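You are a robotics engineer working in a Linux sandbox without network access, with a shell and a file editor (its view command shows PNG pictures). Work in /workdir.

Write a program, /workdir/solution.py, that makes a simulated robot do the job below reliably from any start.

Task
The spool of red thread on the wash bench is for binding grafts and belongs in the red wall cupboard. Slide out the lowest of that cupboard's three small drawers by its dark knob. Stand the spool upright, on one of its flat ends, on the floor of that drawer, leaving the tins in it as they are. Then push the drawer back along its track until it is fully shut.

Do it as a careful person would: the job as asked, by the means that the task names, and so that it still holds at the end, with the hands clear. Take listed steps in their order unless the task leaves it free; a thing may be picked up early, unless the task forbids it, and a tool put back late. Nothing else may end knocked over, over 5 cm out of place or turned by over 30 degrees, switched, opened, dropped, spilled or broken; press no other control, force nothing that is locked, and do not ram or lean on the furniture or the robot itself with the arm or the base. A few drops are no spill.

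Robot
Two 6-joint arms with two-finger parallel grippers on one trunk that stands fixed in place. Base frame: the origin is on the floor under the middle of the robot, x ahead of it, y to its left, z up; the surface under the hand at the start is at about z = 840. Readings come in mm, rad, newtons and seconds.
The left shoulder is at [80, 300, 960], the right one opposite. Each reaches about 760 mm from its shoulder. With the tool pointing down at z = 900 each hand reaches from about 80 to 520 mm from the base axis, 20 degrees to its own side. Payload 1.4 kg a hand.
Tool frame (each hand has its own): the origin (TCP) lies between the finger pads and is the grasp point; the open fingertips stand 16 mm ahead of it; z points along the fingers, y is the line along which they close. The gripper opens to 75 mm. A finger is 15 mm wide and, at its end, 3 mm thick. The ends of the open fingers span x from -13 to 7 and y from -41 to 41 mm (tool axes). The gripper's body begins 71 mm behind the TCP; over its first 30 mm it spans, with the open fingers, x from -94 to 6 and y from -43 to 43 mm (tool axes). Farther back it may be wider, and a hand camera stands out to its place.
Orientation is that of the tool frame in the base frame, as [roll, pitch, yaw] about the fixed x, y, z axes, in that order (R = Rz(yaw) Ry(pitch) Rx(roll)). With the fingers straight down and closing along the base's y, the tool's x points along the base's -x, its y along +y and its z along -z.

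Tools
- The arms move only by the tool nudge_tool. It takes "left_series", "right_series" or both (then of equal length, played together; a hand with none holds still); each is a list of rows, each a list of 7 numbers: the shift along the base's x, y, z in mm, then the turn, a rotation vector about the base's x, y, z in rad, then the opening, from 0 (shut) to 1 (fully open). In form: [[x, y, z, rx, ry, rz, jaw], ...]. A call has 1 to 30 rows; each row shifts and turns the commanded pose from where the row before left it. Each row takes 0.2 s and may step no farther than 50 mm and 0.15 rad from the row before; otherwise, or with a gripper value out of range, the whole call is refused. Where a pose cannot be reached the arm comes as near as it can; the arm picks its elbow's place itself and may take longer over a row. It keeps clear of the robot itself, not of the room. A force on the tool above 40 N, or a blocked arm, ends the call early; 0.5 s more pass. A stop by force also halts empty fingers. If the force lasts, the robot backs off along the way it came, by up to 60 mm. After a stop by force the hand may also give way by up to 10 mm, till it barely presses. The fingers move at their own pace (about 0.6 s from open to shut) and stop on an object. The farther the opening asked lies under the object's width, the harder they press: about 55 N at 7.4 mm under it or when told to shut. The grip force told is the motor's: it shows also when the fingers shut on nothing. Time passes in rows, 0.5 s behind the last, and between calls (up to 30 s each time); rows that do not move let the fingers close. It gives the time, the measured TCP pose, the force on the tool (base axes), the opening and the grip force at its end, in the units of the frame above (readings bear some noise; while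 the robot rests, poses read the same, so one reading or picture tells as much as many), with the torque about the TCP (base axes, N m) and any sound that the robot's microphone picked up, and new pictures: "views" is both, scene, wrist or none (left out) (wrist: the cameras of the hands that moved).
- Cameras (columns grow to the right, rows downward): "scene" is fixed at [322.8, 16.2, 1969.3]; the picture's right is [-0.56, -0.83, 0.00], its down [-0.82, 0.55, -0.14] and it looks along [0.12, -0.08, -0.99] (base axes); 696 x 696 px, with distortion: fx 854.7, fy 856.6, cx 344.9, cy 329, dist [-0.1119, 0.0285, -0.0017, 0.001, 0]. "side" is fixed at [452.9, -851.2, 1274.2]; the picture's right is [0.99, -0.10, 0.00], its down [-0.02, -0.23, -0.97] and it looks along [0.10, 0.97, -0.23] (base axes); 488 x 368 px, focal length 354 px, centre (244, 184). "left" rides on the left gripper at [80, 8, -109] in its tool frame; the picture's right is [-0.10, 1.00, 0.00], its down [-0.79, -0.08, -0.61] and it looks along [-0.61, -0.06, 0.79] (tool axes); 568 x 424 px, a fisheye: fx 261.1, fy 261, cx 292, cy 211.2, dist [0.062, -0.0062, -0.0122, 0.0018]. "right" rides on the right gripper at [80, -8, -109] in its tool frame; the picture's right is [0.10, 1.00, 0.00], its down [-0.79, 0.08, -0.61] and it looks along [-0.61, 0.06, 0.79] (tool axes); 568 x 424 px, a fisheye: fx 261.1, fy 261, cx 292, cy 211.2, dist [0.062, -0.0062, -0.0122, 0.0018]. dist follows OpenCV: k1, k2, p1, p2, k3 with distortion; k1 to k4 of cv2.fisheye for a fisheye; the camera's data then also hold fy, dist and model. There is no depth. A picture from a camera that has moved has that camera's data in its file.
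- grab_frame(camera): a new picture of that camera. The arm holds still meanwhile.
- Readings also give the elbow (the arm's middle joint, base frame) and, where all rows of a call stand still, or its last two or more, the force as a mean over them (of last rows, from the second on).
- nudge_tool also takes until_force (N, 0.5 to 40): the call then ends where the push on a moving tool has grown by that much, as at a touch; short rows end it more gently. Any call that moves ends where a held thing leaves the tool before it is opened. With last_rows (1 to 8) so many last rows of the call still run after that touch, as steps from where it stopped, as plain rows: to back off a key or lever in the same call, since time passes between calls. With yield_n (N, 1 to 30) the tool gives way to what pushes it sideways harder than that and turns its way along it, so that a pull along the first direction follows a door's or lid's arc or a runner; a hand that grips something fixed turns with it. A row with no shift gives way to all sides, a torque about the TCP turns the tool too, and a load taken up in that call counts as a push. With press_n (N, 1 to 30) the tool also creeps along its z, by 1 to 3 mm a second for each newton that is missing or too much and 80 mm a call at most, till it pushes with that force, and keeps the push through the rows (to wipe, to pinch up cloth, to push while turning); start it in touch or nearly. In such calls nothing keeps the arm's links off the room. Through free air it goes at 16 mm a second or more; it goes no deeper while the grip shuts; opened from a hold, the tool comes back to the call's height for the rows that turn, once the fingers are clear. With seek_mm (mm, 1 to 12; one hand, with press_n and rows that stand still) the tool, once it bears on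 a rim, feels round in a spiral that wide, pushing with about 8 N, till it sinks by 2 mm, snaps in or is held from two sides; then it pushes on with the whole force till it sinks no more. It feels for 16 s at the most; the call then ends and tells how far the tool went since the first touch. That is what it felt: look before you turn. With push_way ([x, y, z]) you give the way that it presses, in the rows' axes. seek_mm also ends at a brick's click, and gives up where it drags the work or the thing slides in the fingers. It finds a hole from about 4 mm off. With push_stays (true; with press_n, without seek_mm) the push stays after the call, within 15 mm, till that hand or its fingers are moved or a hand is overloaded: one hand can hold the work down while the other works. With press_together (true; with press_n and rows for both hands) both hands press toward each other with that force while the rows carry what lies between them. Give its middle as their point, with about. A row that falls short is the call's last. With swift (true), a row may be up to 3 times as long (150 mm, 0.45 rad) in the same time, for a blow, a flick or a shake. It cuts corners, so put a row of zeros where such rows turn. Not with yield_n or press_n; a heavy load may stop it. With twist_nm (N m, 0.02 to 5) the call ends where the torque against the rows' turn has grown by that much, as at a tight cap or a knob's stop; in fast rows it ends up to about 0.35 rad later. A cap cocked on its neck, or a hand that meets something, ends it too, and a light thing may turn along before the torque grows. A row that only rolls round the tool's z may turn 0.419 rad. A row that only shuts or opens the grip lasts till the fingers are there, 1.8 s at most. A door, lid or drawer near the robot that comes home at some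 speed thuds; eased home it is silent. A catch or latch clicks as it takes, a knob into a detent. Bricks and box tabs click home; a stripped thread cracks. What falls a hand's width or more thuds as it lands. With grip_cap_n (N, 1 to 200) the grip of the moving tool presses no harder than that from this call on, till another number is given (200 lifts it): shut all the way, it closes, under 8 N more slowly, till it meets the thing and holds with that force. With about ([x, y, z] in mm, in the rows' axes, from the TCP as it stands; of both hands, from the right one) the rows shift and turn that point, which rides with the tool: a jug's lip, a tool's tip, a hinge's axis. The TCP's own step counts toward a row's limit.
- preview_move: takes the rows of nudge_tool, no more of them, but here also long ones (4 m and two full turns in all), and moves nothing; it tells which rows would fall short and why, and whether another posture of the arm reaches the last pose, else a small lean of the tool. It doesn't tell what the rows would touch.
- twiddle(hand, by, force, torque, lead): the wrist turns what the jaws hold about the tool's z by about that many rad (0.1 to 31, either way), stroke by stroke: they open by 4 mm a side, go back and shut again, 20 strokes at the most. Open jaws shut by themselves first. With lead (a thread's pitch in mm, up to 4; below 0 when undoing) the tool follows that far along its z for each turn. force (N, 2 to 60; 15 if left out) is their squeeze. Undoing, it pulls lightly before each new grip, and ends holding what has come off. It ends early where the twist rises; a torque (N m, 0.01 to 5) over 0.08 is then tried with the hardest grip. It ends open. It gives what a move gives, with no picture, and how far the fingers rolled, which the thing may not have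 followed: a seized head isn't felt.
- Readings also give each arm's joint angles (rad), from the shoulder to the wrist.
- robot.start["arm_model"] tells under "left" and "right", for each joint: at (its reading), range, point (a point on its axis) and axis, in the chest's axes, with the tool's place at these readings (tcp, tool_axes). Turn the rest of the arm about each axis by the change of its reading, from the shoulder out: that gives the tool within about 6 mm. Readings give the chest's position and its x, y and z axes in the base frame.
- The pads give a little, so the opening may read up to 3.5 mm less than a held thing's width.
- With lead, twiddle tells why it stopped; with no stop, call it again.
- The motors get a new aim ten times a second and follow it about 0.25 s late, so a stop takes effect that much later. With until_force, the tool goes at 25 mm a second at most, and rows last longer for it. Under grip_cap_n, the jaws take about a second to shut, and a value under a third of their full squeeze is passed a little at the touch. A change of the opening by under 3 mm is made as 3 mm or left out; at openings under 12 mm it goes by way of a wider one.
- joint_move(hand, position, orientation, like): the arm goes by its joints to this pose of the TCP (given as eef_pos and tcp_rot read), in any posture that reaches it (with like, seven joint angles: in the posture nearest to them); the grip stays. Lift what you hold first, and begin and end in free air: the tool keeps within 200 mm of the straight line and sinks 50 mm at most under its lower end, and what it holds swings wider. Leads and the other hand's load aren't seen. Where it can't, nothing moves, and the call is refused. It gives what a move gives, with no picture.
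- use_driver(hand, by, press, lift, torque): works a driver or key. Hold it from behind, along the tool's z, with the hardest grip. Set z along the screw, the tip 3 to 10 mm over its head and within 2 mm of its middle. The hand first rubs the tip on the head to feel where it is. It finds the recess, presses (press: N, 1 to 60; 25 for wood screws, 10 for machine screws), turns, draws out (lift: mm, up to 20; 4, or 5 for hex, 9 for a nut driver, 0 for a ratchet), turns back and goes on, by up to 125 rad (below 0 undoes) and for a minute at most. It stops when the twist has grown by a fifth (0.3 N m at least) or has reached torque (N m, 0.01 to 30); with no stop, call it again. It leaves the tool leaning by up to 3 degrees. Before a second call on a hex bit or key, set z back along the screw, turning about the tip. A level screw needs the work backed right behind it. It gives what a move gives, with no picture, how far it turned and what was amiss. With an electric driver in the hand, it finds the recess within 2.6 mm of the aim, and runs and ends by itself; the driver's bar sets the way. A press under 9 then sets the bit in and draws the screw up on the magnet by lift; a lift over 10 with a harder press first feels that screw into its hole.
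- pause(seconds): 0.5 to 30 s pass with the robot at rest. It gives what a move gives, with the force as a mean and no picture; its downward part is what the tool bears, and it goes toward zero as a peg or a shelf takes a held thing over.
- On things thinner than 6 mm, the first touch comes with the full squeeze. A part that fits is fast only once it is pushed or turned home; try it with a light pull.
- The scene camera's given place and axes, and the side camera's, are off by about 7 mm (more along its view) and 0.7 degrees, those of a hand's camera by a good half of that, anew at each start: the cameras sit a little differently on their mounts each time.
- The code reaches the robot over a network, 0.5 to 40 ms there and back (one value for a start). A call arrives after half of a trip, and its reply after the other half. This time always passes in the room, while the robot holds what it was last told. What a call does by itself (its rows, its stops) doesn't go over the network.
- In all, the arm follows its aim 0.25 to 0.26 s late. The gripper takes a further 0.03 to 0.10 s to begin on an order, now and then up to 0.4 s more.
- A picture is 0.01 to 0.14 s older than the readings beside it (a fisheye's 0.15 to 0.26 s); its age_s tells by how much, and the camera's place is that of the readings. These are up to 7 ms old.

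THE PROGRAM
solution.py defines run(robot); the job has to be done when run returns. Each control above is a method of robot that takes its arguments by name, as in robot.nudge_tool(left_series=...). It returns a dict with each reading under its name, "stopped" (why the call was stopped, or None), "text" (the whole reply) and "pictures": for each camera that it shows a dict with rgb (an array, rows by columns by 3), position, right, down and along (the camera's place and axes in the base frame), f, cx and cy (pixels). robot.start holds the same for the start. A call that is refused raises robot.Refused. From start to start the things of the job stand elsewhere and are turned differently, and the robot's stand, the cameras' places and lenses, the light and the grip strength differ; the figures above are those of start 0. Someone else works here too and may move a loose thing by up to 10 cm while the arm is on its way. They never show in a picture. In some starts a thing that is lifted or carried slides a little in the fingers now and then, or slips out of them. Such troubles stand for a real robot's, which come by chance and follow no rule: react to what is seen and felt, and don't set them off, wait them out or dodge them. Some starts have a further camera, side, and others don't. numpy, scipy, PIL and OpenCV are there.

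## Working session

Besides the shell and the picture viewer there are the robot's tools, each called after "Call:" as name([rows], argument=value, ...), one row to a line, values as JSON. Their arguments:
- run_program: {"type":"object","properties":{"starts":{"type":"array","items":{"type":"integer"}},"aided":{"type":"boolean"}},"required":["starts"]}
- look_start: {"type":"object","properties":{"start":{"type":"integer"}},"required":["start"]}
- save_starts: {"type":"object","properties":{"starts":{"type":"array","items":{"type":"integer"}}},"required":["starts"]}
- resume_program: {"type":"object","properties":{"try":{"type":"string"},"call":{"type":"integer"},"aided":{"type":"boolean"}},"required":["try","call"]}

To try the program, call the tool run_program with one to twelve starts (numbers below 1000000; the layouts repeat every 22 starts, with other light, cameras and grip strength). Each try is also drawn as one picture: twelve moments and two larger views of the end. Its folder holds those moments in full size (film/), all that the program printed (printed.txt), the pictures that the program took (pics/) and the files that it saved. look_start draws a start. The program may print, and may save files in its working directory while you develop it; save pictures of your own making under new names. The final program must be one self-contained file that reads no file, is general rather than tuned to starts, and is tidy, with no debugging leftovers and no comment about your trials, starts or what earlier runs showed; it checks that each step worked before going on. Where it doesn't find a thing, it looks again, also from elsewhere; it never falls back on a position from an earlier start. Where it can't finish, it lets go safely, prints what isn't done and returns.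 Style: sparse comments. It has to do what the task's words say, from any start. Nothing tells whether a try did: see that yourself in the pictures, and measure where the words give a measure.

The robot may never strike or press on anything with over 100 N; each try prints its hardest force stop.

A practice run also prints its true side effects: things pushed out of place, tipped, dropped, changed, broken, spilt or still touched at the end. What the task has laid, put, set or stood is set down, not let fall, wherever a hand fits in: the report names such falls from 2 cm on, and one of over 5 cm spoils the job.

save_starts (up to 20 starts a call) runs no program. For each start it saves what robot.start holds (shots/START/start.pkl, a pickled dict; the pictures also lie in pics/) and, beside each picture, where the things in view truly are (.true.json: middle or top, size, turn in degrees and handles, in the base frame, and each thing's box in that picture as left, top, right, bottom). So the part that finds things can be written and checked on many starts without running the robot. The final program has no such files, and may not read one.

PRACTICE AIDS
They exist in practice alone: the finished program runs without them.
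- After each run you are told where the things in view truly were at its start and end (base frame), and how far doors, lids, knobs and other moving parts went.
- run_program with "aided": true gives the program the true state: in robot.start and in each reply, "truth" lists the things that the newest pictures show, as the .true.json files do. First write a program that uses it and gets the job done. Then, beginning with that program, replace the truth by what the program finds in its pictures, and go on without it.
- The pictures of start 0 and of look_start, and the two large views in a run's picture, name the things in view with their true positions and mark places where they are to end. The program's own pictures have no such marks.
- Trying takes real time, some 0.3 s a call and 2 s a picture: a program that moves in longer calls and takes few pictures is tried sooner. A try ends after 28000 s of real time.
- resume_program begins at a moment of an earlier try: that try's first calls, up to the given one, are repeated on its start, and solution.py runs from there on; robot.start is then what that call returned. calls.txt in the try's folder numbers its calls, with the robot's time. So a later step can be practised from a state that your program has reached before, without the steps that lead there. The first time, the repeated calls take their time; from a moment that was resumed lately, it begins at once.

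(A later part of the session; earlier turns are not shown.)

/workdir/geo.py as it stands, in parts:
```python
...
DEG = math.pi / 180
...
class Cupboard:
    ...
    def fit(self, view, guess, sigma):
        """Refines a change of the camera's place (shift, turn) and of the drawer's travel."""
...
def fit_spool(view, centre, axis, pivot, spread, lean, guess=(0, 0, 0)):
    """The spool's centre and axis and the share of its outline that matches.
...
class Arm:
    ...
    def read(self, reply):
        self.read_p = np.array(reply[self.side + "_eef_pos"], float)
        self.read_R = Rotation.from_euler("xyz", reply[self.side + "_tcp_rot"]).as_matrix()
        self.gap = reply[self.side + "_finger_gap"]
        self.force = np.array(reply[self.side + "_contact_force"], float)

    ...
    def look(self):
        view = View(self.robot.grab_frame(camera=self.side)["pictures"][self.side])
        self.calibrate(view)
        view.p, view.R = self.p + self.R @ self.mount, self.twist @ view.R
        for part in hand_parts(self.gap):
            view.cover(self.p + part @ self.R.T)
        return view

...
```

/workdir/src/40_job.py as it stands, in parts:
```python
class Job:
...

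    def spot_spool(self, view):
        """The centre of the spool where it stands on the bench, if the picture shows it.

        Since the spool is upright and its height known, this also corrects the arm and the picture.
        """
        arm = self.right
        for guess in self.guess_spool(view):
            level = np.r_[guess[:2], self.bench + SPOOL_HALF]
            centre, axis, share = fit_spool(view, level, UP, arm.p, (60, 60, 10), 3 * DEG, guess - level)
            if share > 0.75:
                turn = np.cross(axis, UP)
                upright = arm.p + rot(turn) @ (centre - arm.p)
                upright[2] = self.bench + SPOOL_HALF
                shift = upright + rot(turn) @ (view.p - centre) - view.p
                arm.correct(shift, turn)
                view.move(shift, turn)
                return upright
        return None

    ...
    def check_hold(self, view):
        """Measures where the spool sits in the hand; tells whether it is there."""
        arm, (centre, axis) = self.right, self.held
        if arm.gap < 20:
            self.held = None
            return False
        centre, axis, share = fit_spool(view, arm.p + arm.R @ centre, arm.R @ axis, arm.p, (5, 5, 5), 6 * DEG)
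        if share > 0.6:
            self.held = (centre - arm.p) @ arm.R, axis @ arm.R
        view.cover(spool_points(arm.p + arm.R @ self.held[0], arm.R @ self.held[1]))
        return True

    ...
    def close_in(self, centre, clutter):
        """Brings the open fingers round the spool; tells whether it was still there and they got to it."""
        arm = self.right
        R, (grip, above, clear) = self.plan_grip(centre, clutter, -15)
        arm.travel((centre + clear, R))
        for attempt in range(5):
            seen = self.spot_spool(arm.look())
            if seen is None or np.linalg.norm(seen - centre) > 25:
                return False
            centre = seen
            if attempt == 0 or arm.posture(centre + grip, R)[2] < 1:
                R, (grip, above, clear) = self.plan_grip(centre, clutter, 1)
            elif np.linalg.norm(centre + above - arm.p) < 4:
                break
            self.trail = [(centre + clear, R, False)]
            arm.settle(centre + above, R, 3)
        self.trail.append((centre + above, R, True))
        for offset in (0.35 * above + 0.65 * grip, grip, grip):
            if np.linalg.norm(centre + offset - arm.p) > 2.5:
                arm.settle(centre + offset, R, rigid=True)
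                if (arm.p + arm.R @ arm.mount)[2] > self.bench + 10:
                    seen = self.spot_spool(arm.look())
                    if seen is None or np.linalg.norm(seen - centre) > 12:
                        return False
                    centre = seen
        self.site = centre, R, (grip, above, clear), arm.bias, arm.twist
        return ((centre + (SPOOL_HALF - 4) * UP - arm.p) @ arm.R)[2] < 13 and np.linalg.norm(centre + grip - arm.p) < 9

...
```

```bash
cd /workdir; cat runs/013_start8/dev.txt | cut -c1-220 | sed -n 30,135p
```

```text
38   #19 l 7 p [440.3, 21.3, 1153.9] F [11.8, -4.8, 2.0] gap 21.0  []
40   #20 l 7 p [439.8, 21.3, 1154.1] F [15.4, -4.8, 3.6] gap 21.0  []
42   #21 l 7 p [439.6, 21.2, 1154.0] F [18.0, -6.4, 3.7] gap 21.0  []
43   #22 l 2 p [441.5, 21.2, 1153.6] F [0.8, 1.1, -0.4] gap 21.0  []
44   #23 l 4 p [441.6, 21.5, 1153.6] F [1.1, -0.9, 0.3] gap 56.0  []
46   #24 l 5 p [387.5, 20.2, 1151.4] F [0.5, 0.0, -0.9] gap 56.0  []
46 step -> True miss [ 2.8 -2.2 -0.5] [ 0.2  0.1 -0. ]
46   #25 grab_frame {'camera': 'left'} [([727.0, -216.0, 862.0], 0)] [158.4]
46 best_fit -> ([-0.2 -0.5  0.  -0.   0.   0.   1.4], [[43. 43.] [24. 25.] [ 0.  0.]]) turn [-0.   0.2  0.4]
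46 register -> True left bias [-1.  -1.2  4.7] twist [-1.1 -1.2 -0.5] mount [ 5.9 -0.9 -1.3] out 159.4 origin [ 596.5   21.  1157. ]
49   #26 l 11 p [393.3, 200.4, 1088.1] F [0.6, -2.0, -0.5] gap 56.0  []
49   #27 grab_frame {'camera': 'scene'} [([727.0, -216.0, 862.0], 0)] [158.4]
49 best_fit -> ([ 2.  -1.8  7.8 -0.  -0.  -0.  -1.2], [[70. 72.] [26. 42.] [19. 20.]]) turn [-0.3 -0.3 -0.2]
49 choose_lane -> None -92.5
50   #28 r 2 p [398.8, -330.5, 1027.7] F [2.4, 0.0, 0.9] gap 75.0  []
50   #29 grab_frame {'camera': 'right'} [([727.0, -216.0, 862.0], 0)] [158.4]
53   #30 r 12 p [585.8, -265.9, 968.7] F [-6.4, -1.4, -2.0] gap 75.0  []
53   #31 grab_frame {'camera': 'right'} [([727.0, -216.0, 862.0], 0)] [158.4]
53 fit_spool -> ([ 728.6 -208.4  867.5], [-0. -0.  1.], 1.00) lean [-1.7 -0.2]
53 spot_spool -> [ 725.5 -208.9  862. ] right bias [ 0.  0. -1.] twist [-0.2  1.7  0. ] mount [-4.5 -7.2 -3.1]
53 plan_descent ->  t63.0 [-53. -92. 111.] r40 s7 [-45. -92.  81.] r36 s8 [-37. -92.  51.] r23 s8 [-31. -92.  21.] r10 s8
53 plan_grip -> (R(h32 t58 r0), [[  0.3   0.2  17.1] [ -4.8  -3.   47.1] [-28.6 -47.9  72.1]]) 
56   #32 r 10 p [697.1, -255.4, 942.2] F [8.5, -0.5, 2.4] gap 75.0  []
56   #33 grab_frame {'camera': 'right'} [([665.0, -230.0, 862.0], 0)] [158.4]
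56 fit_spool -> ([ 666.  -233.7  865.6], [-0.  0.  1.], 1.00) lean [-1.   1.3]
56 spot_spool -> [ 664.7 -232.   862. ] right bias [ 0.   0.  -5.6] twist [1.  2.7 0. ] mount [-4.6 -7.1 -3.2]
56 close_in -> False 
60   #34 r 18 p [403.3, -328.5, 1036.3] F [3.5, 0.7, 2.4] gap 75.0  []
61   #35 r 2 p [403.3, -328.5, 1036.3] F [3.5, 0.1, 2.7] gap 75.0  []
61   #36 grab_frame {'camera': 'right'} [([665.0, -230.0, 862.0], 0)] [158.4]
64   #37 r 10 p [529.2, -266.0, 972.7] F [-5.3, -0.9, -1.8] gap 75.0  []
64   #38 grab_frame {'camera': 'right'} [([665.0, -230.0, 862.0], 0)] [158.4]
64 fit_spool -> ([ 661.9 -221.7  855.2], [ 0. -0.  1.], 1.00) lean [ 1.1 -0.4]
64 spot_spool -> [ 663.9 -222.4  862. ] right bias [ 0.  0. -1.] twist [0.7 1.6 0. ] mount [-4.6 -7.2 -2.9]
64 plan_descent ->  t63.0 [-55. -92. 111.] r42 s7 [-47. -92.  81.] r38 s8 [-39. -92.  51.] r22 s8 [-34. -92.  21.] r10 s8
64 plan_grip -> (R(h16 t52 r0), [[  1.1   0.3  17. ] [ -6.4  -1.8  47. ] [-33.3 -39.5  72. ]]) 
66   #39 r 7 p [628.4, -260.5, 940.5] F [-2.7, -0.9, 1.8] gap 75.0  []
66   #40 grab_frame {'camera': 'right'} [([665.0, -230.0, 862.0], 0)] [158.4]
66 fit_spool -> ([ 665.2 -229.6  864.4], [-0.  0.  1.], 1.00) lean [-0.4  0.4]
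66 spot_spool -> [ 664.7 -229.   862. ] right bias [ 0.   0.  -3.5] twist [1.1 2.  0. ] mount [-4.5 -7.2 -2.8]
66 plan_descent ->  t63.5 [-52. -92. 111.] r38 s7 [-44. -92.  81.] r35 s8 [-37. -92.  51.] r23 s8 [-31. -92.  21.] r9 s8
66 plan_grip -> (R(h0 t52 r0), [[  1.2   0.   17. ] [ -6.7   0.   47. ] [-34.7 -30.   72. ]]) 
69   #41 r 12 p [656.2, -229.9, 916.3] F [-3.9, -1.3, 0.2] gap 75.0  []
69 step -> False miss [-1.8 -0.9  3.9] [-0.2 -0.1  0.3]
70   #42 r 2 p [656.1, -230.0, 911.8] F [-4.7, -0.9, 0.5] gap 75.0  []
70 step -> True miss [-1.9 -1.  -0.6] [0.1 0.2 0.1]
70   #43 grab_frame {'camera': 'right'} [([665.0, -230.0, 862.0], 0)] [158.4]
70 fit_spool -> ([ 664.4 -227.7  863.4], [ 0. -0.  1.], 1.00) lean [ 0.  -0.1]
70 spot_spool -> [ 664.5 -227.8  862. ] right bias [ 0.   0.  -4.9] twist [1. 2. 0.] mount [-4.6 -7.2 -2.9]
72   #44 r 4 p [661.5, -228.9, 895.6] F [-4.0, -1.4, 1.7] gap 75.0  []
72 step -> True miss [-1.4 -1.1  1.2] [-0.   0.   0.1]
72   #45 grab_frame {'camera': 'right'} [([665.0, -230.0, 862.0], 0)] [158.4]
72 fit_spool -> ([ 664.2 -227.6  862.3], [-0. -0.  1.], 1.00) lean [-0.4 -0.1]
72 spot_spool -> [ 664.1 -227.7  862. ] right bias [ 0.   0.  -5.2] twist [0.9 2.4 0. ] mount [-4.7 -7.2 -3. ]
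73   #46 r 3 p [665.1, -228.4, 883.9] F [0.2, 0.7, -0.4] gap 75.0  []
73 step -> True miss [-0.1 -0.7 -0.3] [-0.1  0.7  0.1]
73   #47 grab_frame {'camera': 'right'} [([665.0, -230.0, 862.0], 0)] [158.4]
73 fit_spool -> ([ 666.  -227.7  861.9], [0. 0. 1.], 1.00) lean [2.3 0.5]
73 spot_spool -> [ 666.7 -227.6  862. ] right bias [ 0.   0.  -5.1] twist [1.4 0.  0. ] mount [-4.6 -7.3 -3. ]
74   #48 r 3 p [659.5, -228.8, 879.1] F [-1.5, -0.4, 0.1] gap 75.0  []
74 step -> False miss [-8.4 -1.2 -5. ] [0.1 0.  0.1]
75   #49 r 2 p [659.3, -229.0, 879.1] F [0.5, -1.1, -0.9] gap 75.0  []
75 step -> False miss [-8.6 -1.4 -5. ] [0.1 0.1 0.1]
76   #50 r 2 p [659.0, -229.1, 879.1] F [0.0, 0.0, -1.1] gap 75.0  []
76 step -> False miss [-8.9 -1.5 -5. ] [ 0.1  0.1 -0.1]
77   #51 r 2 p [658.0, -229.7, 878.1] F [3.7, -0.5, -1.5] gap 75.0  []
77 step -> False miss [-9.9 -2.1 -6. ] [-0.   0.5 -0.2]
78   #52 r 2 p [657.3, -229.2, 878.1] F [2.2, -0.1, -1.3] gap 75.0  []
78 step -> False miss [-10.6  -1.6  -6. ] [-0.   0.6 -0.1]
79   #53 r 2 p [658.0, -228.9, 878.9] F [4.3, -0.3, -1.4] gap 75.0  []
79 step -> False miss [-9.9 -1.3 -5.2] [-0.   0.4 -0.1]
80   #54 r 2 p [658.1, -229.0, 879.1] F [0.3, -0.3, -2.2] gap 75.0  []
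80 step -> False miss [-9.8 -1.4 -5. ] [-0.   0.4 -0.1]
80   #55 grab_frame {'camera': 'right'} [([665.0, -230.0, 862.0], 0)] [158.4]
80 fit_spool -> ([ 666.2 -227.3  862.7], [-0. -0.  1.], 1.00) lean [-0.3 -0. ]
80 spot_spool -> [ 666.1 -227.3  862. ] right bias [ 0.   0.  -5.8] twist [1.3 0.3 0. ] mount [-4.7 -7.3 -3. ]
80 close_in -> False 
82   #56 r 8 p [653.2, -229.3, 915.7] F [0.4, -0.4, -1.9] gap 75.0  []
82 step -> False miss [-4.5 -1.5  0.9] [ 0.2 -0.6 -0.1]
83   #57 r 5 p [630.6, -256.7, 943.8] F [4.9, 1.5, -0.7] gap 75.0  []
83 step -> False miss [0.6 2.3 4. ] [-0.2 -1.1 -0.1]
87   #58 r 14 p [403.4, -329.7, 1036.3] F [3.4, 0.0, 1.2] gap 75.0  []
87   #59 grab_frame {'camera': 'scene'} [([665.0, -230.0, 862.0], 0)] [158.4]
87 best_fit -> ([ 2.  -1.8  7.7 -0.  -0.  -0.  -1.3], [[70. 72.] [26. 42.] [19. 20.]]) turn [-0.3 -0.3 -0.2]
87 spool_stands -> False 
88   #60 r 2 p [403.3, -329.7, 1036.2] F [4.6, 0.5, 2.5] gap 75.0  []
88   #61 grab_frame {'camera': 'right'} [([665.0, -230.0, 862.0], 0)] [158.4]
90   #62 r 10 p [549.9, -265.9, 973.8] F [-5.8, -0.8, -2.7] gap 75.0  []
90   #63 grab_frame {'camera': 'right'} [([665.0, -230.0, 862.0], 0)] [158.4]
90 fit_spool -> ([ 666.3 -221.7  860.9], [-0. -0.  1.], 1.00) lean [-1.1 -1. ]
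90 spot_spool -> [ 664.2 -223.6  862. ] right bias [ 0.   0.  -1.7] twist [0.3 1.4 0. ] mount [-4.7 -7.3 -3. ]
90 plan_descent ->  t63.5 [-53. -92. 111.] r39 s7 [-45. -92.  81.] r35 s8 [-38. -92.  51.] r22 s8 [-32. -92.  21.] r10 s8
90 plan_grip -> (R(h12 t52 r0), [[  1.1   0.2  17. ] [ -6.5  -1.4  47. ] [-33.9 -37.2  72. ]]) 
93   #64 r 7 p [631.0, -259.5, 944.4] F [-0.8, -0.4, 2.0] gap 75.0  []
93   #65 grab_frame {'camera': 'right'} [([665.0, -230.0, 862.0], 0)] [158.4]
93 fit_spool -> ([ 665.3 -231.   864.2], [-0.  0.  1.], 1.00) lean [-0.4  0.8]
93 spot_spool -> [ 664.7 -230.   862. ] right bias [ 0.  0. -4.] twist [1.1 1.9 0. ] mount [-4.7 -7.3 -3. ]
93 plan_descent ->  t63.5 [-54. -92. 111.] r40 s7 [-46. -92.  81.] r36 s8 [-39. -92.  51.] r22 s8 [-33. -92.  21.] r11 s8
93 plan_grip -> (R(h0 t52 r0), [[  1.2   0.   17. ] [ -6.8   0.   47. ] [-34.8 -30.   72. ]]) 
95   #66 r 9 p [656.6, -231.1, 917.3] F [-8.5, -1.1, 0.6] gap 75.0  []
95 step -> False miss [-1.4 -1.1  4.3] [ 0.  -0.4  0.4]
96   #67 r 2 p [657.2, -230.3, 914.2] F [-2.3, -0.2, 0.3] gap 75.0  []
96 step -> True miss [-0.8 -0.3  1.2] [-0.  -0.1  0.2]
96   #68 grab_frame {'camera': 'right'} [([665.0, -230.0, 862.0], 0)] [158.4]
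96 fit_spool -> ([ 664.5 -227.7  863.3], [-0. -0.  1.], 1.00) lean [-0.1 -0.1]
96 spot_spool -> [ 664.4 -227.8  862. ] right bias [-0.   0.  -5.2] twist [1. 2. 0.] mount [-4.7 -7.3 -3. ]
```

```bash
cd /workdir && cat show.py devlib.py summ.py build.sh; ls runs; ls runs/013_start8; ls runs/013_start8/film
```

```text
import sys,pickle,glob
from devlib import *
run=glob.glob(f'runs/{sys.argv[1]}*')[0]
L,F=pickle.load(open(run+'/log.pkl','rb'))
ims=[]
for a in sys.argv[2:]:
    i=int(a); o=L[i][2]; pic=list(o['pictures'].values())[0]; rgb=pic['rgb']
    if rgb.shape[0]>600: k=600/696
    else: k=1.1
    im=crop(rgb,(0,0,rgb.shape[1],rgb.shape[0]),k,.65)
    for n in (6,7):
        fs=[f for f in F if f[0]==i and f[1]==n]
        if not fs: continue
        f=max(fs,key=lambda f:f[2][:,0].sum()) if n==7 else fs[-1]
        for P,ok in f[3]:
            for (u,v),o in zip(P,ok*np.ones(len(P))): cv2.circle(im,(int((u+.5)*k),int((v+.5)*k)),1,(0,255,0) if o else (255,128,0),-1)
    cv2.putText(im,a,(5,20),0,.7,(0,255,255),2); ims.append(im)
cv2.imwrite('tmp/a.png',tile(ims,min(3,len(ims))))
import pickle,json,glob,cv2,numpy as np
def load(s): return pickle.load(open(f'/workdir/shots/{s}/start.pkl','rb'))
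def truth(s):
    T={}
    for f in sorted(glob.glob(f'/workdir/shots/{s}/pics/*.true.json')):
        for t in json.load(open(f))['things']:
            L=T.setdefault(t['name'],[])
            if not any(u.get('centre')==t.get('centre') for u in L): L.append(t)
    return T
def crop(rgb,box,k,gamma=0.6,grid=0):
    x0,y0,x1,y1=box
    im=(255*(rgb[y0:y1,x0:x1,::-1]/255.)**gamma).astype(np.uint8)
    im=cv2.resize(im,None,fx=k,fy=k,interpolation=cv2.INTER_CUBIC)
    if grid:
        for x in range((x0//grid+1)*grid,x1,grid):
            X=int((x-x0+.5)*k); cv2.line(im,(X,0),(X,8),(0,255,255),1); cv2.putText(im,str(x),(X-12,20),0,.4,(0,255,255),1)
        for y in range((y0//grid+1)*grid,y1,grid):
            Y=int((y-y0+.5)*k); cv2.line(im,(0,Y),(8,Y),(0,255,255),1); cv2.putText(im,str(y),(10,Y+4),0,.4,(0,255,255),1)
    return im
def tile(ims,n):
    h=max(i.shape[0] for i in ims); w=max(i.shape[1] for i in ims)
    ims=[cv2.copyMakeBorder(i,0,h-i.shape[0],0,w-i.shape[1],cv2.BORDER_CONSTANT) for i in ims]
    while len(ims)%n: ims.append(np.zeros((h,w,3),np.uint8))
    return np.vstack([np.hstack(ims[i:i+n]) for i in range(0,len(ims),n)])
def overlay(G,view,outline,x,box=None,k=2,gamma=0.6):
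    rgb=np.clip(view.rgb,0,255).astype(np.uint8)
    P=[view.pixels(g[1]) for g in outline(x)]
    if box is None: box=(0,0,rgb.shape[1],rgb.shape[0])
    if box=='auto':
        A=np.concatenate(P); lo=np.maximum(A.min(0)-25,0).astype(int); hi=np.minimum(A.max(0)+25,view.size).astype(int); box=(*lo,*hi)
    im=crop(rgb,box,k,gamma)
    for g,p in zip(outline(x),P):
        ok=view.shows(p)*g[4]
        for (u,v),o in zip(p,ok): cv2.circle(im,(int((u-box[0]+.5)*k),int((v-box[1]+.5)*k)),1 if k<4 else 2,(0,255,0) if o else (255,128,0),-1)
    return im
def spy(G):
    f=G.fit_outline; last=[]
    def g(view,outline,*a,**k):
        r=f(view,outline,*a,**k); last.append((view,outline,r[0])); return r
    G.fit_outline=g; return last
class End(Exception): pass
class Replay:
    Refused=ValueError
    def __init__(s,run,stop=None):
        s.L,s.F=pickle.load(open(glob.glob(f'/workdir/runs/{run}')[0]+'/log.pkl','rb')); s.start=s.L[0][2]; s.i=0; s.stop=stop or len(s.L)-1
    def __getattr__(s,name):
        def f(**k):
            s.i+=1
            if s.i>s.stop or s.L[s.i][0]!=name: raise End((s.i,name))
            return s.L[s.i][2]
        return f
import sys,glob,pickle,re,numpy as np
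for run in sorted(glob.glob(f'runs/{sys.argv[1]}_*'),key=lambda r:int(r.split('start')[1])):
    t=open(run+'/dev.txt').read().split('\n')
    print(run,open(run+'/printed.txt').read().strip()[-150:])
    ev=[l for l in t if 'RAISED' in l or 'put_back' in l or 'heard' in l or ('-> False' in l and 'step' not in l) or '-> None right' in l or 'short' in l]
    for l in ev[:12]: print('    ',re.sub(r' F \[.*?\]','',l)[:170])
    print('    grips',[re.sub(r' +',' ',l.split('->')[1].split(']')[0].strip()) for l in t if 'plan_grip' in l])
    print('    holds',[re.sub(r' +',' ',l.split('True')[1].replace('axis tilt','').split('roll')[0]).strip() for l in t if 'check_hold -> True' in l])
    sp=[m.group(1) for l in t for m in [re.search(r'grab_frame.*?\[\((\[.*?\], \d+)\)\]',l)] if m]
    print('    spool',[s.replace('.0','') for i,s in enumerate(sp) if i==0 or s!=sp[i-1]])
    tw=[l for l in t if 'register -> True' in l]
    for side in ('left','right'):
        a=[l for l in tw if side in l]
        if a: print('    ',a[-1].split('True')[1][:130])
    lo=[l.split('miss')[1] for l in t if 'lower ->' in l]
    print('    lower',lo)
#!/bin/bash
cd /workdir
cat src/10_base.py src/20_vision.py src/30_arm.py src/40_job.py > solution.py
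cp solution.py geo.py
[ "$1" = dev ] && cat src/90_dev.py >> solution.py
cd tmp && python3 -c "import sys; sys.path.insert(0,'..'); import solution"
003_start0
004_start0
005_start0
006_start0
007_start0
007_start1
008_start0
009_start0
010_start1
010_start11
010_start17
010_start19
010_start3
010_start6
011_start13
011_start19
011_start6
011_start8
012_start13
012_start19
012_start6
013_start10
013_start12
013_start2
013_start4
013_start5
013_start7
013_start8
013_start9
calls.txt
dev.txt
film
film.png
log.pkl
pics
printed.txt
solution.py
00_0s.png
01_15s.png
02_34s.png
03_49s.png
04_69s.png
05_87s.png
06_107s.png
07_121s.png
08_146s.png
09_171s.png
10_202s.png
11_226s.png
```

```bash
cd /workdir && cat runs/013_start8/dev.txt | cut -c1-200 | sed -n 136,270p | grep -v "^[0-9]*   #.* r [0-9]" 
```

```text
98 step -> True miss [-1.6 -0.2 -0.9] [-0.2  0.7  0.2]
98   #70 grab_frame {'camera': 'right'} [([665.0, -230.0, 862.0], 0)] [158.4]
98 fit_spool -> ([ 664.7 -227.3  861.6], [ 0. -0.  1.], 1.00) lean [ 0.2 -0.1]
98 spot_spool -> [ 664.8 -227.4  862. ] right bias [-0.   0.  -4.9] twist [1.  1.8 0. ] mount [-4.7 -7.3 -3. ]
99 step -> True miss [-1.4 -0.1  1. ] [-0.2  0.2  0.3]
99   #72 grab_frame {'camera': 'right'} [([665.0, -230.0, 862.0], 0)] [158.4]
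99 fit_spool -> ([ 666.  -227.6  861.1], [0. 0. 1.], 1.00) lean [2.5 0.6]
99 spot_spool -> [ 666.8 -227.4  862. ] right bias [-0.  0. -4.] twist [ 1.5 -0.7  0.1] mount [-4.7 -7.3 -3. ]
100 step -> True miss [-9.7 -1.2 -3.3] [-0.  -0.3  0.1]
100   #74 grab_frame {'camera': 'right'} [([665.0, -230.0, 862.0], 0)] [158.4]
100 fit_spool -> ([ 666.2 -227.3  862.2], [ 0. -0.  1.], 1.00) lean [ 0.1 -0. ]
100 spot_spool -> [ 666.2 -227.3  862. ] right bias [-0.   0.  -4.3] twist [ 1.5 -0.7  0.1] mount [-4.7 -7.3 -3. ]
100 close_in -> False 
102 step -> False miss [ -8.   -1.4 -15. ] [-0.2  0.6  0.1]
104 step -> False miss [ 0.4  2.7 -0.9] [-0.1 -0.  -0.5]
107   #78 grab_frame {'camera': 'scene'} [([665.0, -230.0, 862.0], 0)] [158.4]
107 best_fit -> ([ 2.  -1.8  7.7 -0.  -0.  -0.  -1.2], [[70. 72.] [26. 42.] [19. 20.]]) turn [-0.3 -0.3 -0.2]
107 spool_stands -> False 
108   #80 grab_frame {'camera': 'right'} [([665.0, -230.0, 862.0], 0)] [158.4]
111   #82 grab_frame {'camera': 'right'} [([665.0, -230.0, 862.0], 0)] [158.4]
111 fit_spool -> ([ 667.8 -221.9  864.6], [-0. -0.  1.], 1.00) lean [-2.1 -0.8]
111 spot_spool -> [ 663.9 -223.4  862. ] right bias [-0.   0.  -2.5] twist [0.7 1.4 0. ] mount [-4.7 -7.3 -3. ]
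112   #84 grab_frame {'camera': 'right'} [([665.0, -230.0, 862.0], 0)] [158.4]
112 fit_spool -> ([ 664.7 -222.2  862.2], [-0. -0.  1.], 1.00) lean [-0.2 -0.3]
112 spot_spool -> [ 664.4 -222.7  862. ] right bias [-0.  0. -2.] twist [0.4 1.5 0. ] mount [-4.7 -7.3 -3. ]
112 plan_descent ->  t63.5 [-53. -92. 111.] r39 s7 [-45. -92.  81.] r35 s8 [-37. -92.  51.] r22 s8 [-32. -92.  21.] r10 s8
112 plan_grip -> (R(h16 t52 r0), [[  1.1   0.3  17. ] [ -6.4  -1.8  47. ] [-33.4 -39.6  72. ]]) 
114   #86 grab_frame {'camera': 'right'} [([665.0, -230.0, 862.0], 0)] [158.4]
114 fit_spool -> ([ 666.  -230.5  863.7], [-0.  0.  1.], 1.00) lean [-0.1  0.8]
114 spot_spool -> [ 665.8 -229.5  862. ] right bias [-0.  -0.  -4.1] twist [1.2 1.7 0. ] mount [-4.7 -7.3 -3. ]
114 plan_descent ->  t63.5 [-56. -92. 111.] r42 s7 [-48. -92.  81.] r38 s8 [-40. -92.  51.] r21 s8 [-34. -92.  21.] r9 s8
114 plan_grip -> (R(h0 t52 r0), [[  1.2   0.   17. ] [ -6.8   0.   47. ] [-34.8 -30.   72. ]]) 
118 step -> False miss [-1.1 -0.3  3. ] [-0.2 -0.3  0.4]
118 step -> True miss [ 1.  -0.3  2.6] [ 0.1 -0.3 -0. ]
118   #89 grab_frame {'camera': 'right'} [([665.0, -230.0, 862.0], 0)] [158.4]
118 fit_spool -> ([ 664.4 -227.4  863.1], [-0. -0.  1.], 1.00) lean [-0.2 -0.2]
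118 spot_spool -> [ 664.2 -227.5  862. ] right bias [-0.  -0.  -5.2] twist [1.  1.9 0. ] mount [-4.7 -7.3 -3. ]
120 step -> True miss [ 0.  -0.8  1.4] [-0.3  0.9  0.1]
120   #91 grab_frame {'camera': 'right'} [([665.0, -230.0, 862.0], 0)] [158.4]
120 fit_spool -> ([ 664.6 -227.5  862. ], [-0. -0.  1.], 1.00) lean [-0.2 -0. ]
120 spot_spool -> [ 664.6 -227.5  862. ] right bias [-0.  -0.  -5.2] twist [0.9 2.1 0. ] mount [-4.7 -7.3 -3. ]
121 step -> False miss [ 4.9 -1.2  5.3] [ 0.1 -0.4 -0.3]
122 step -> False miss [4.2 0.7 4. ] [ 0.  -0.3  0. ]
123 step -> False miss [4.3 1.1 3.6] [ 0.  -0.3  0. ]
124 step -> True miss [4.3 0.3 1.3] [ 0.  -0.1  0. ]
124   #96 grab_frame {'camera': 'right'} [([665.0, -230.0, 862.0], 0)] [158.4]
124 fit_spool -> ([ 665.9 -228.6  861.1], [0. 0. 1.], 1.00) lean [2.5 0.4]
124 spot_spool -> [ 666.7 -228.5  862. ] right bias [-0.  -0.  -4.1] twist [ 1.4 -0.4  0.1] mount [-4.7 -7.3 -3. ]
125 step -> False miss [-5.   0.3 -3.8] [ 0.1 -0.3 -0.1]
126 step -> False miss [-8.  -0.3 -6.6] [-0.   0.6 -0. ]
127 step -> False miss [-7.9 -0.7 -6.5] [-0.   0.6 -0.1]
128 step -> False miss [-8.6 -1.5 -6.4] [-0.   0.8 -0.1]
129 step -> False miss [-7.8 -1.2 -5.9] [-0.   0.6  0.1]
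130 step -> False miss [-7.7 -0.9 -5.5] [-0.   0.6  0.1]
131 step -> False miss [-6.3 -0.9 -4.3] [0.  0.1 0. ]
131   #104 grab_frame {'camera': 'right'} [([665.0, -230.0, 862.0], 0)] [158.4]
131 fit_spool -> ([ 666.8 -229.1  863. ], [-0. -0.  1.], 1.00) lean [-0.1 -0. ]
131 spot_spool -> [ 666.8 -229.1  862. ] right bias [-0.  -0.  -5.1] twist [ 1.4 -0.3  0.1] mount [-4.7 -7.3 -3. ]
131 close_in -> True 
135 step -> False miss [-2.  -1.  -0.2] [ 0.2 -0.7  0.2]
136 step -> False miss [1.3 1.1 3.1] [ 0.2 -0.7 -0.3]
136   #108 grab_frame {'camera': 'right'} [([636.0, -257.0, 920.0], 1)] [158.4]
136 fit_spool -> ([ 637.6 -257.8  924.8], [0. 0. 1.], 0.64) lean [1.5 0.2]
136 check_hold -> True [ 6.6  0.6 11.7] axis tilt 54.2 roll 0.3
136 plan_descent ->  t65.5 [-52. -92. 108.] r36 s7 [-44. -92.  78.] r33 s8 [-37. -92.  48.] r16 s8 [-31. -92.  18.] r8 s8
146 step -> True miss [-0.2 -0.6 -0.5] [-0.3 -0.1  0.2]
146   #111 grab_frame {'camera': 'right'} [([480.0, -71.0, 1294.0], 36)] [158.4]
146 fit_spool -> ([ 477.4  -71.4 1299.1], [-0.5  0.   0.8], 0.41) lean [-30.4   0.8]
146 check_hold -> True [ 6.6  0.6 11.7] axis tilt 54.2 roll 0.3
146 best_fit -> ([  7.2   6.  -10.5  -0.   -0.   -0.   -2.8], [[43. 46.] [27. 28.] [17. 18.]]) turn [-0.7 -1.7 -1.5]
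146 register -> True right bias [  5.5   3.8 -12.3] twist [ 0.7 -2.1 -1.4] mount [-4.7 -7.3 -3. ] out 156.6 origin [ 596.5   21.  1157. ]
148 step -> True miss [-1.1 -0.2  1.2] [-0.3 -0.  -0. ]
148   #113 grab_frame {'camera': 'right'} [([507.0, -72.0, 1288.0], 34)] [158.4]
148 fit_spool -> ([ 513.8  -71.3 1281.8], [-0.6  0.   0.8], 0.95) lean [-34.    0.5]
148 check_hold -> True [10.5  0.5 14. ] axis tilt 49.7 roll 0.3
148 best_fit -> ([-3.1  1.6  7.3  0.   0.   0.   0. ], [[36. 37.] [25. 28.] [16. 16.]]) turn [0.1 1.7 0.1]
148 register -> True right bias [ 4.3  5.4 -8.5] twist [ 0.8 -0.4 -1.3] mount [-4.7 -7.3 -3. ] out 156.6 origin [ 596.5   21.  1157. ]
148 plan_descent ->  t66.0 [-50. -92. 113.] r36 s8 [-41. -92.  83.] r32 s8 [-34. -92.  53.] r21 s8 [-27. -92.  23.] r9 s8
149 step -> True miss [-2.3  0.4  3. ] [-0.3 -0.3 -0.1]
149   #115 grab_frame {'camera': 'right'} [([550.0, -74.0, 1262.0], 29)] [158.4]
149 fit_spool -> ([ 555.6  -70.7 1260.1], [-0.5  0.   0.9], 0.97) lean [-29.    0.5]
149 check_hold -> True [10.4  0.5 13.9] axis tilt 49.3 roll 0.2
149 best_fit -> ([ 0.1 -0.7  2.1  0.   0.  -0.   0. ], [[26. 26.] [19. 21.] [14. 14.]]) turn [ 0.1  0.4 -0.1]
149 register -> True right bias [ 4.8  4.4 -7.1] twist [ 0.8 -0.  -1.4] mount [-4.7 -7.3 -3. ] out 156.6 origin [ 596.5   21.  1157. ]
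149 plan_descent ->  t65.0 [-51. -92. 113.] r38 s6 [-42. -92.  83.] r34 s7 [-35. -92.  53.] r22 s7 [-28. -92.  23.] r10 s7
151 step -> False miss [ 0.6  2.  -5. ] [-0.8  0.4  0.1]
152 step -> False miss [-1.9 -1.8  3.8] [ 0.3 -0.2 -0.1]
154 step -> False miss [-0.9 -0.4  1.8] [-0.2 -0.2 -0.1]
155 step -> False miss [-0.4  0.4  0.3] [0.  0.  0.1]
156 step -> False miss [ 0.4 -0.2  0.4] [ 0.2 -0.2  0.2]
158 step -> False miss [0.3 0.2 0.3] [0.2 0.1 0.1]
159 step -> False miss [-0.3  0.4 -0.3] [-0.1  0.1 -0.1]
160 step -> False miss [ 0.7  0.3 -1.4] [-0.2 -0.1  0.1]
```

```bash
cd /workdir && python3 show.py 013_start8 91 96 104 108 111 113 && echo ok
```

```text
ok
```

View /workdir/tmp/a.png

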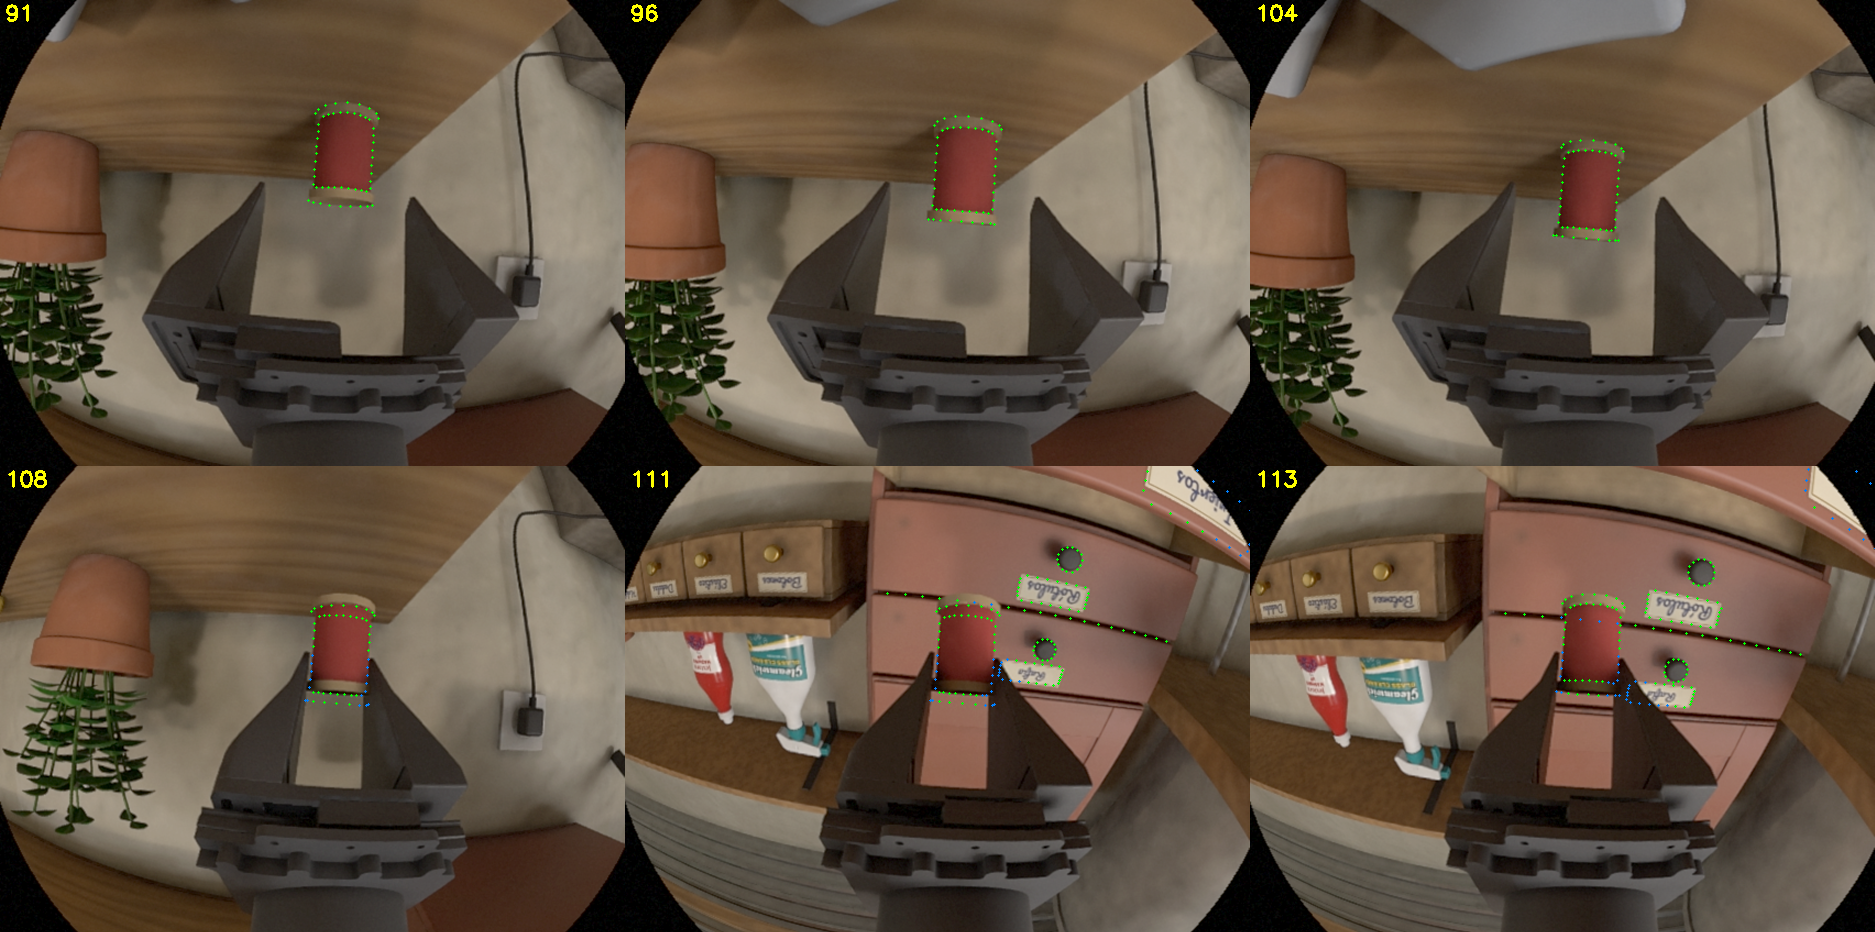

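```bash
cd /workdir && python3 - <<'E'
import re
p='src/40_job.py'; s=open(p).read()
s=s.replace('''    def spot_spool(self, view):''','''    def spot_spool(self, view, lean=3 * DEG):''')
s=s.replace('''(60, 60, 10), 3 * DEG, guess - level)''','''(60, 60, 10), lean, guess - level)''')
s=s.replace('''                    seen = self.spot_spool(arm.look())
                    if seen is None or np.linalg.norm(seen - centre) > 12:''','''                    seen = self.spot_spool(arm.look(), 0.3 * DEG)
                    if seen is None or np.linalg.norm(seen - centre) > 12:''')
s=s.replace('''        centre, axis, share = fit_spool(view, arm.p + arm.R @ centre, arm.R @ axis, arm.p, (5, 5, 5), 6 * DEG)
''','''        centre, axis = arm.p + arm.R @ centre, arm.R @ axis
        fits = [fit_spool(view, centre, axis, arm.p, (5, 5, 5), 6 * DEG, k * axis) for k in (0, -5, 5, -10)]
        centre, axis, share = max(fits, key=lambda fit: fit[2])
''')
open(p,'w').write(s)
E
./build.sh dev
```

```text
(no output)
```

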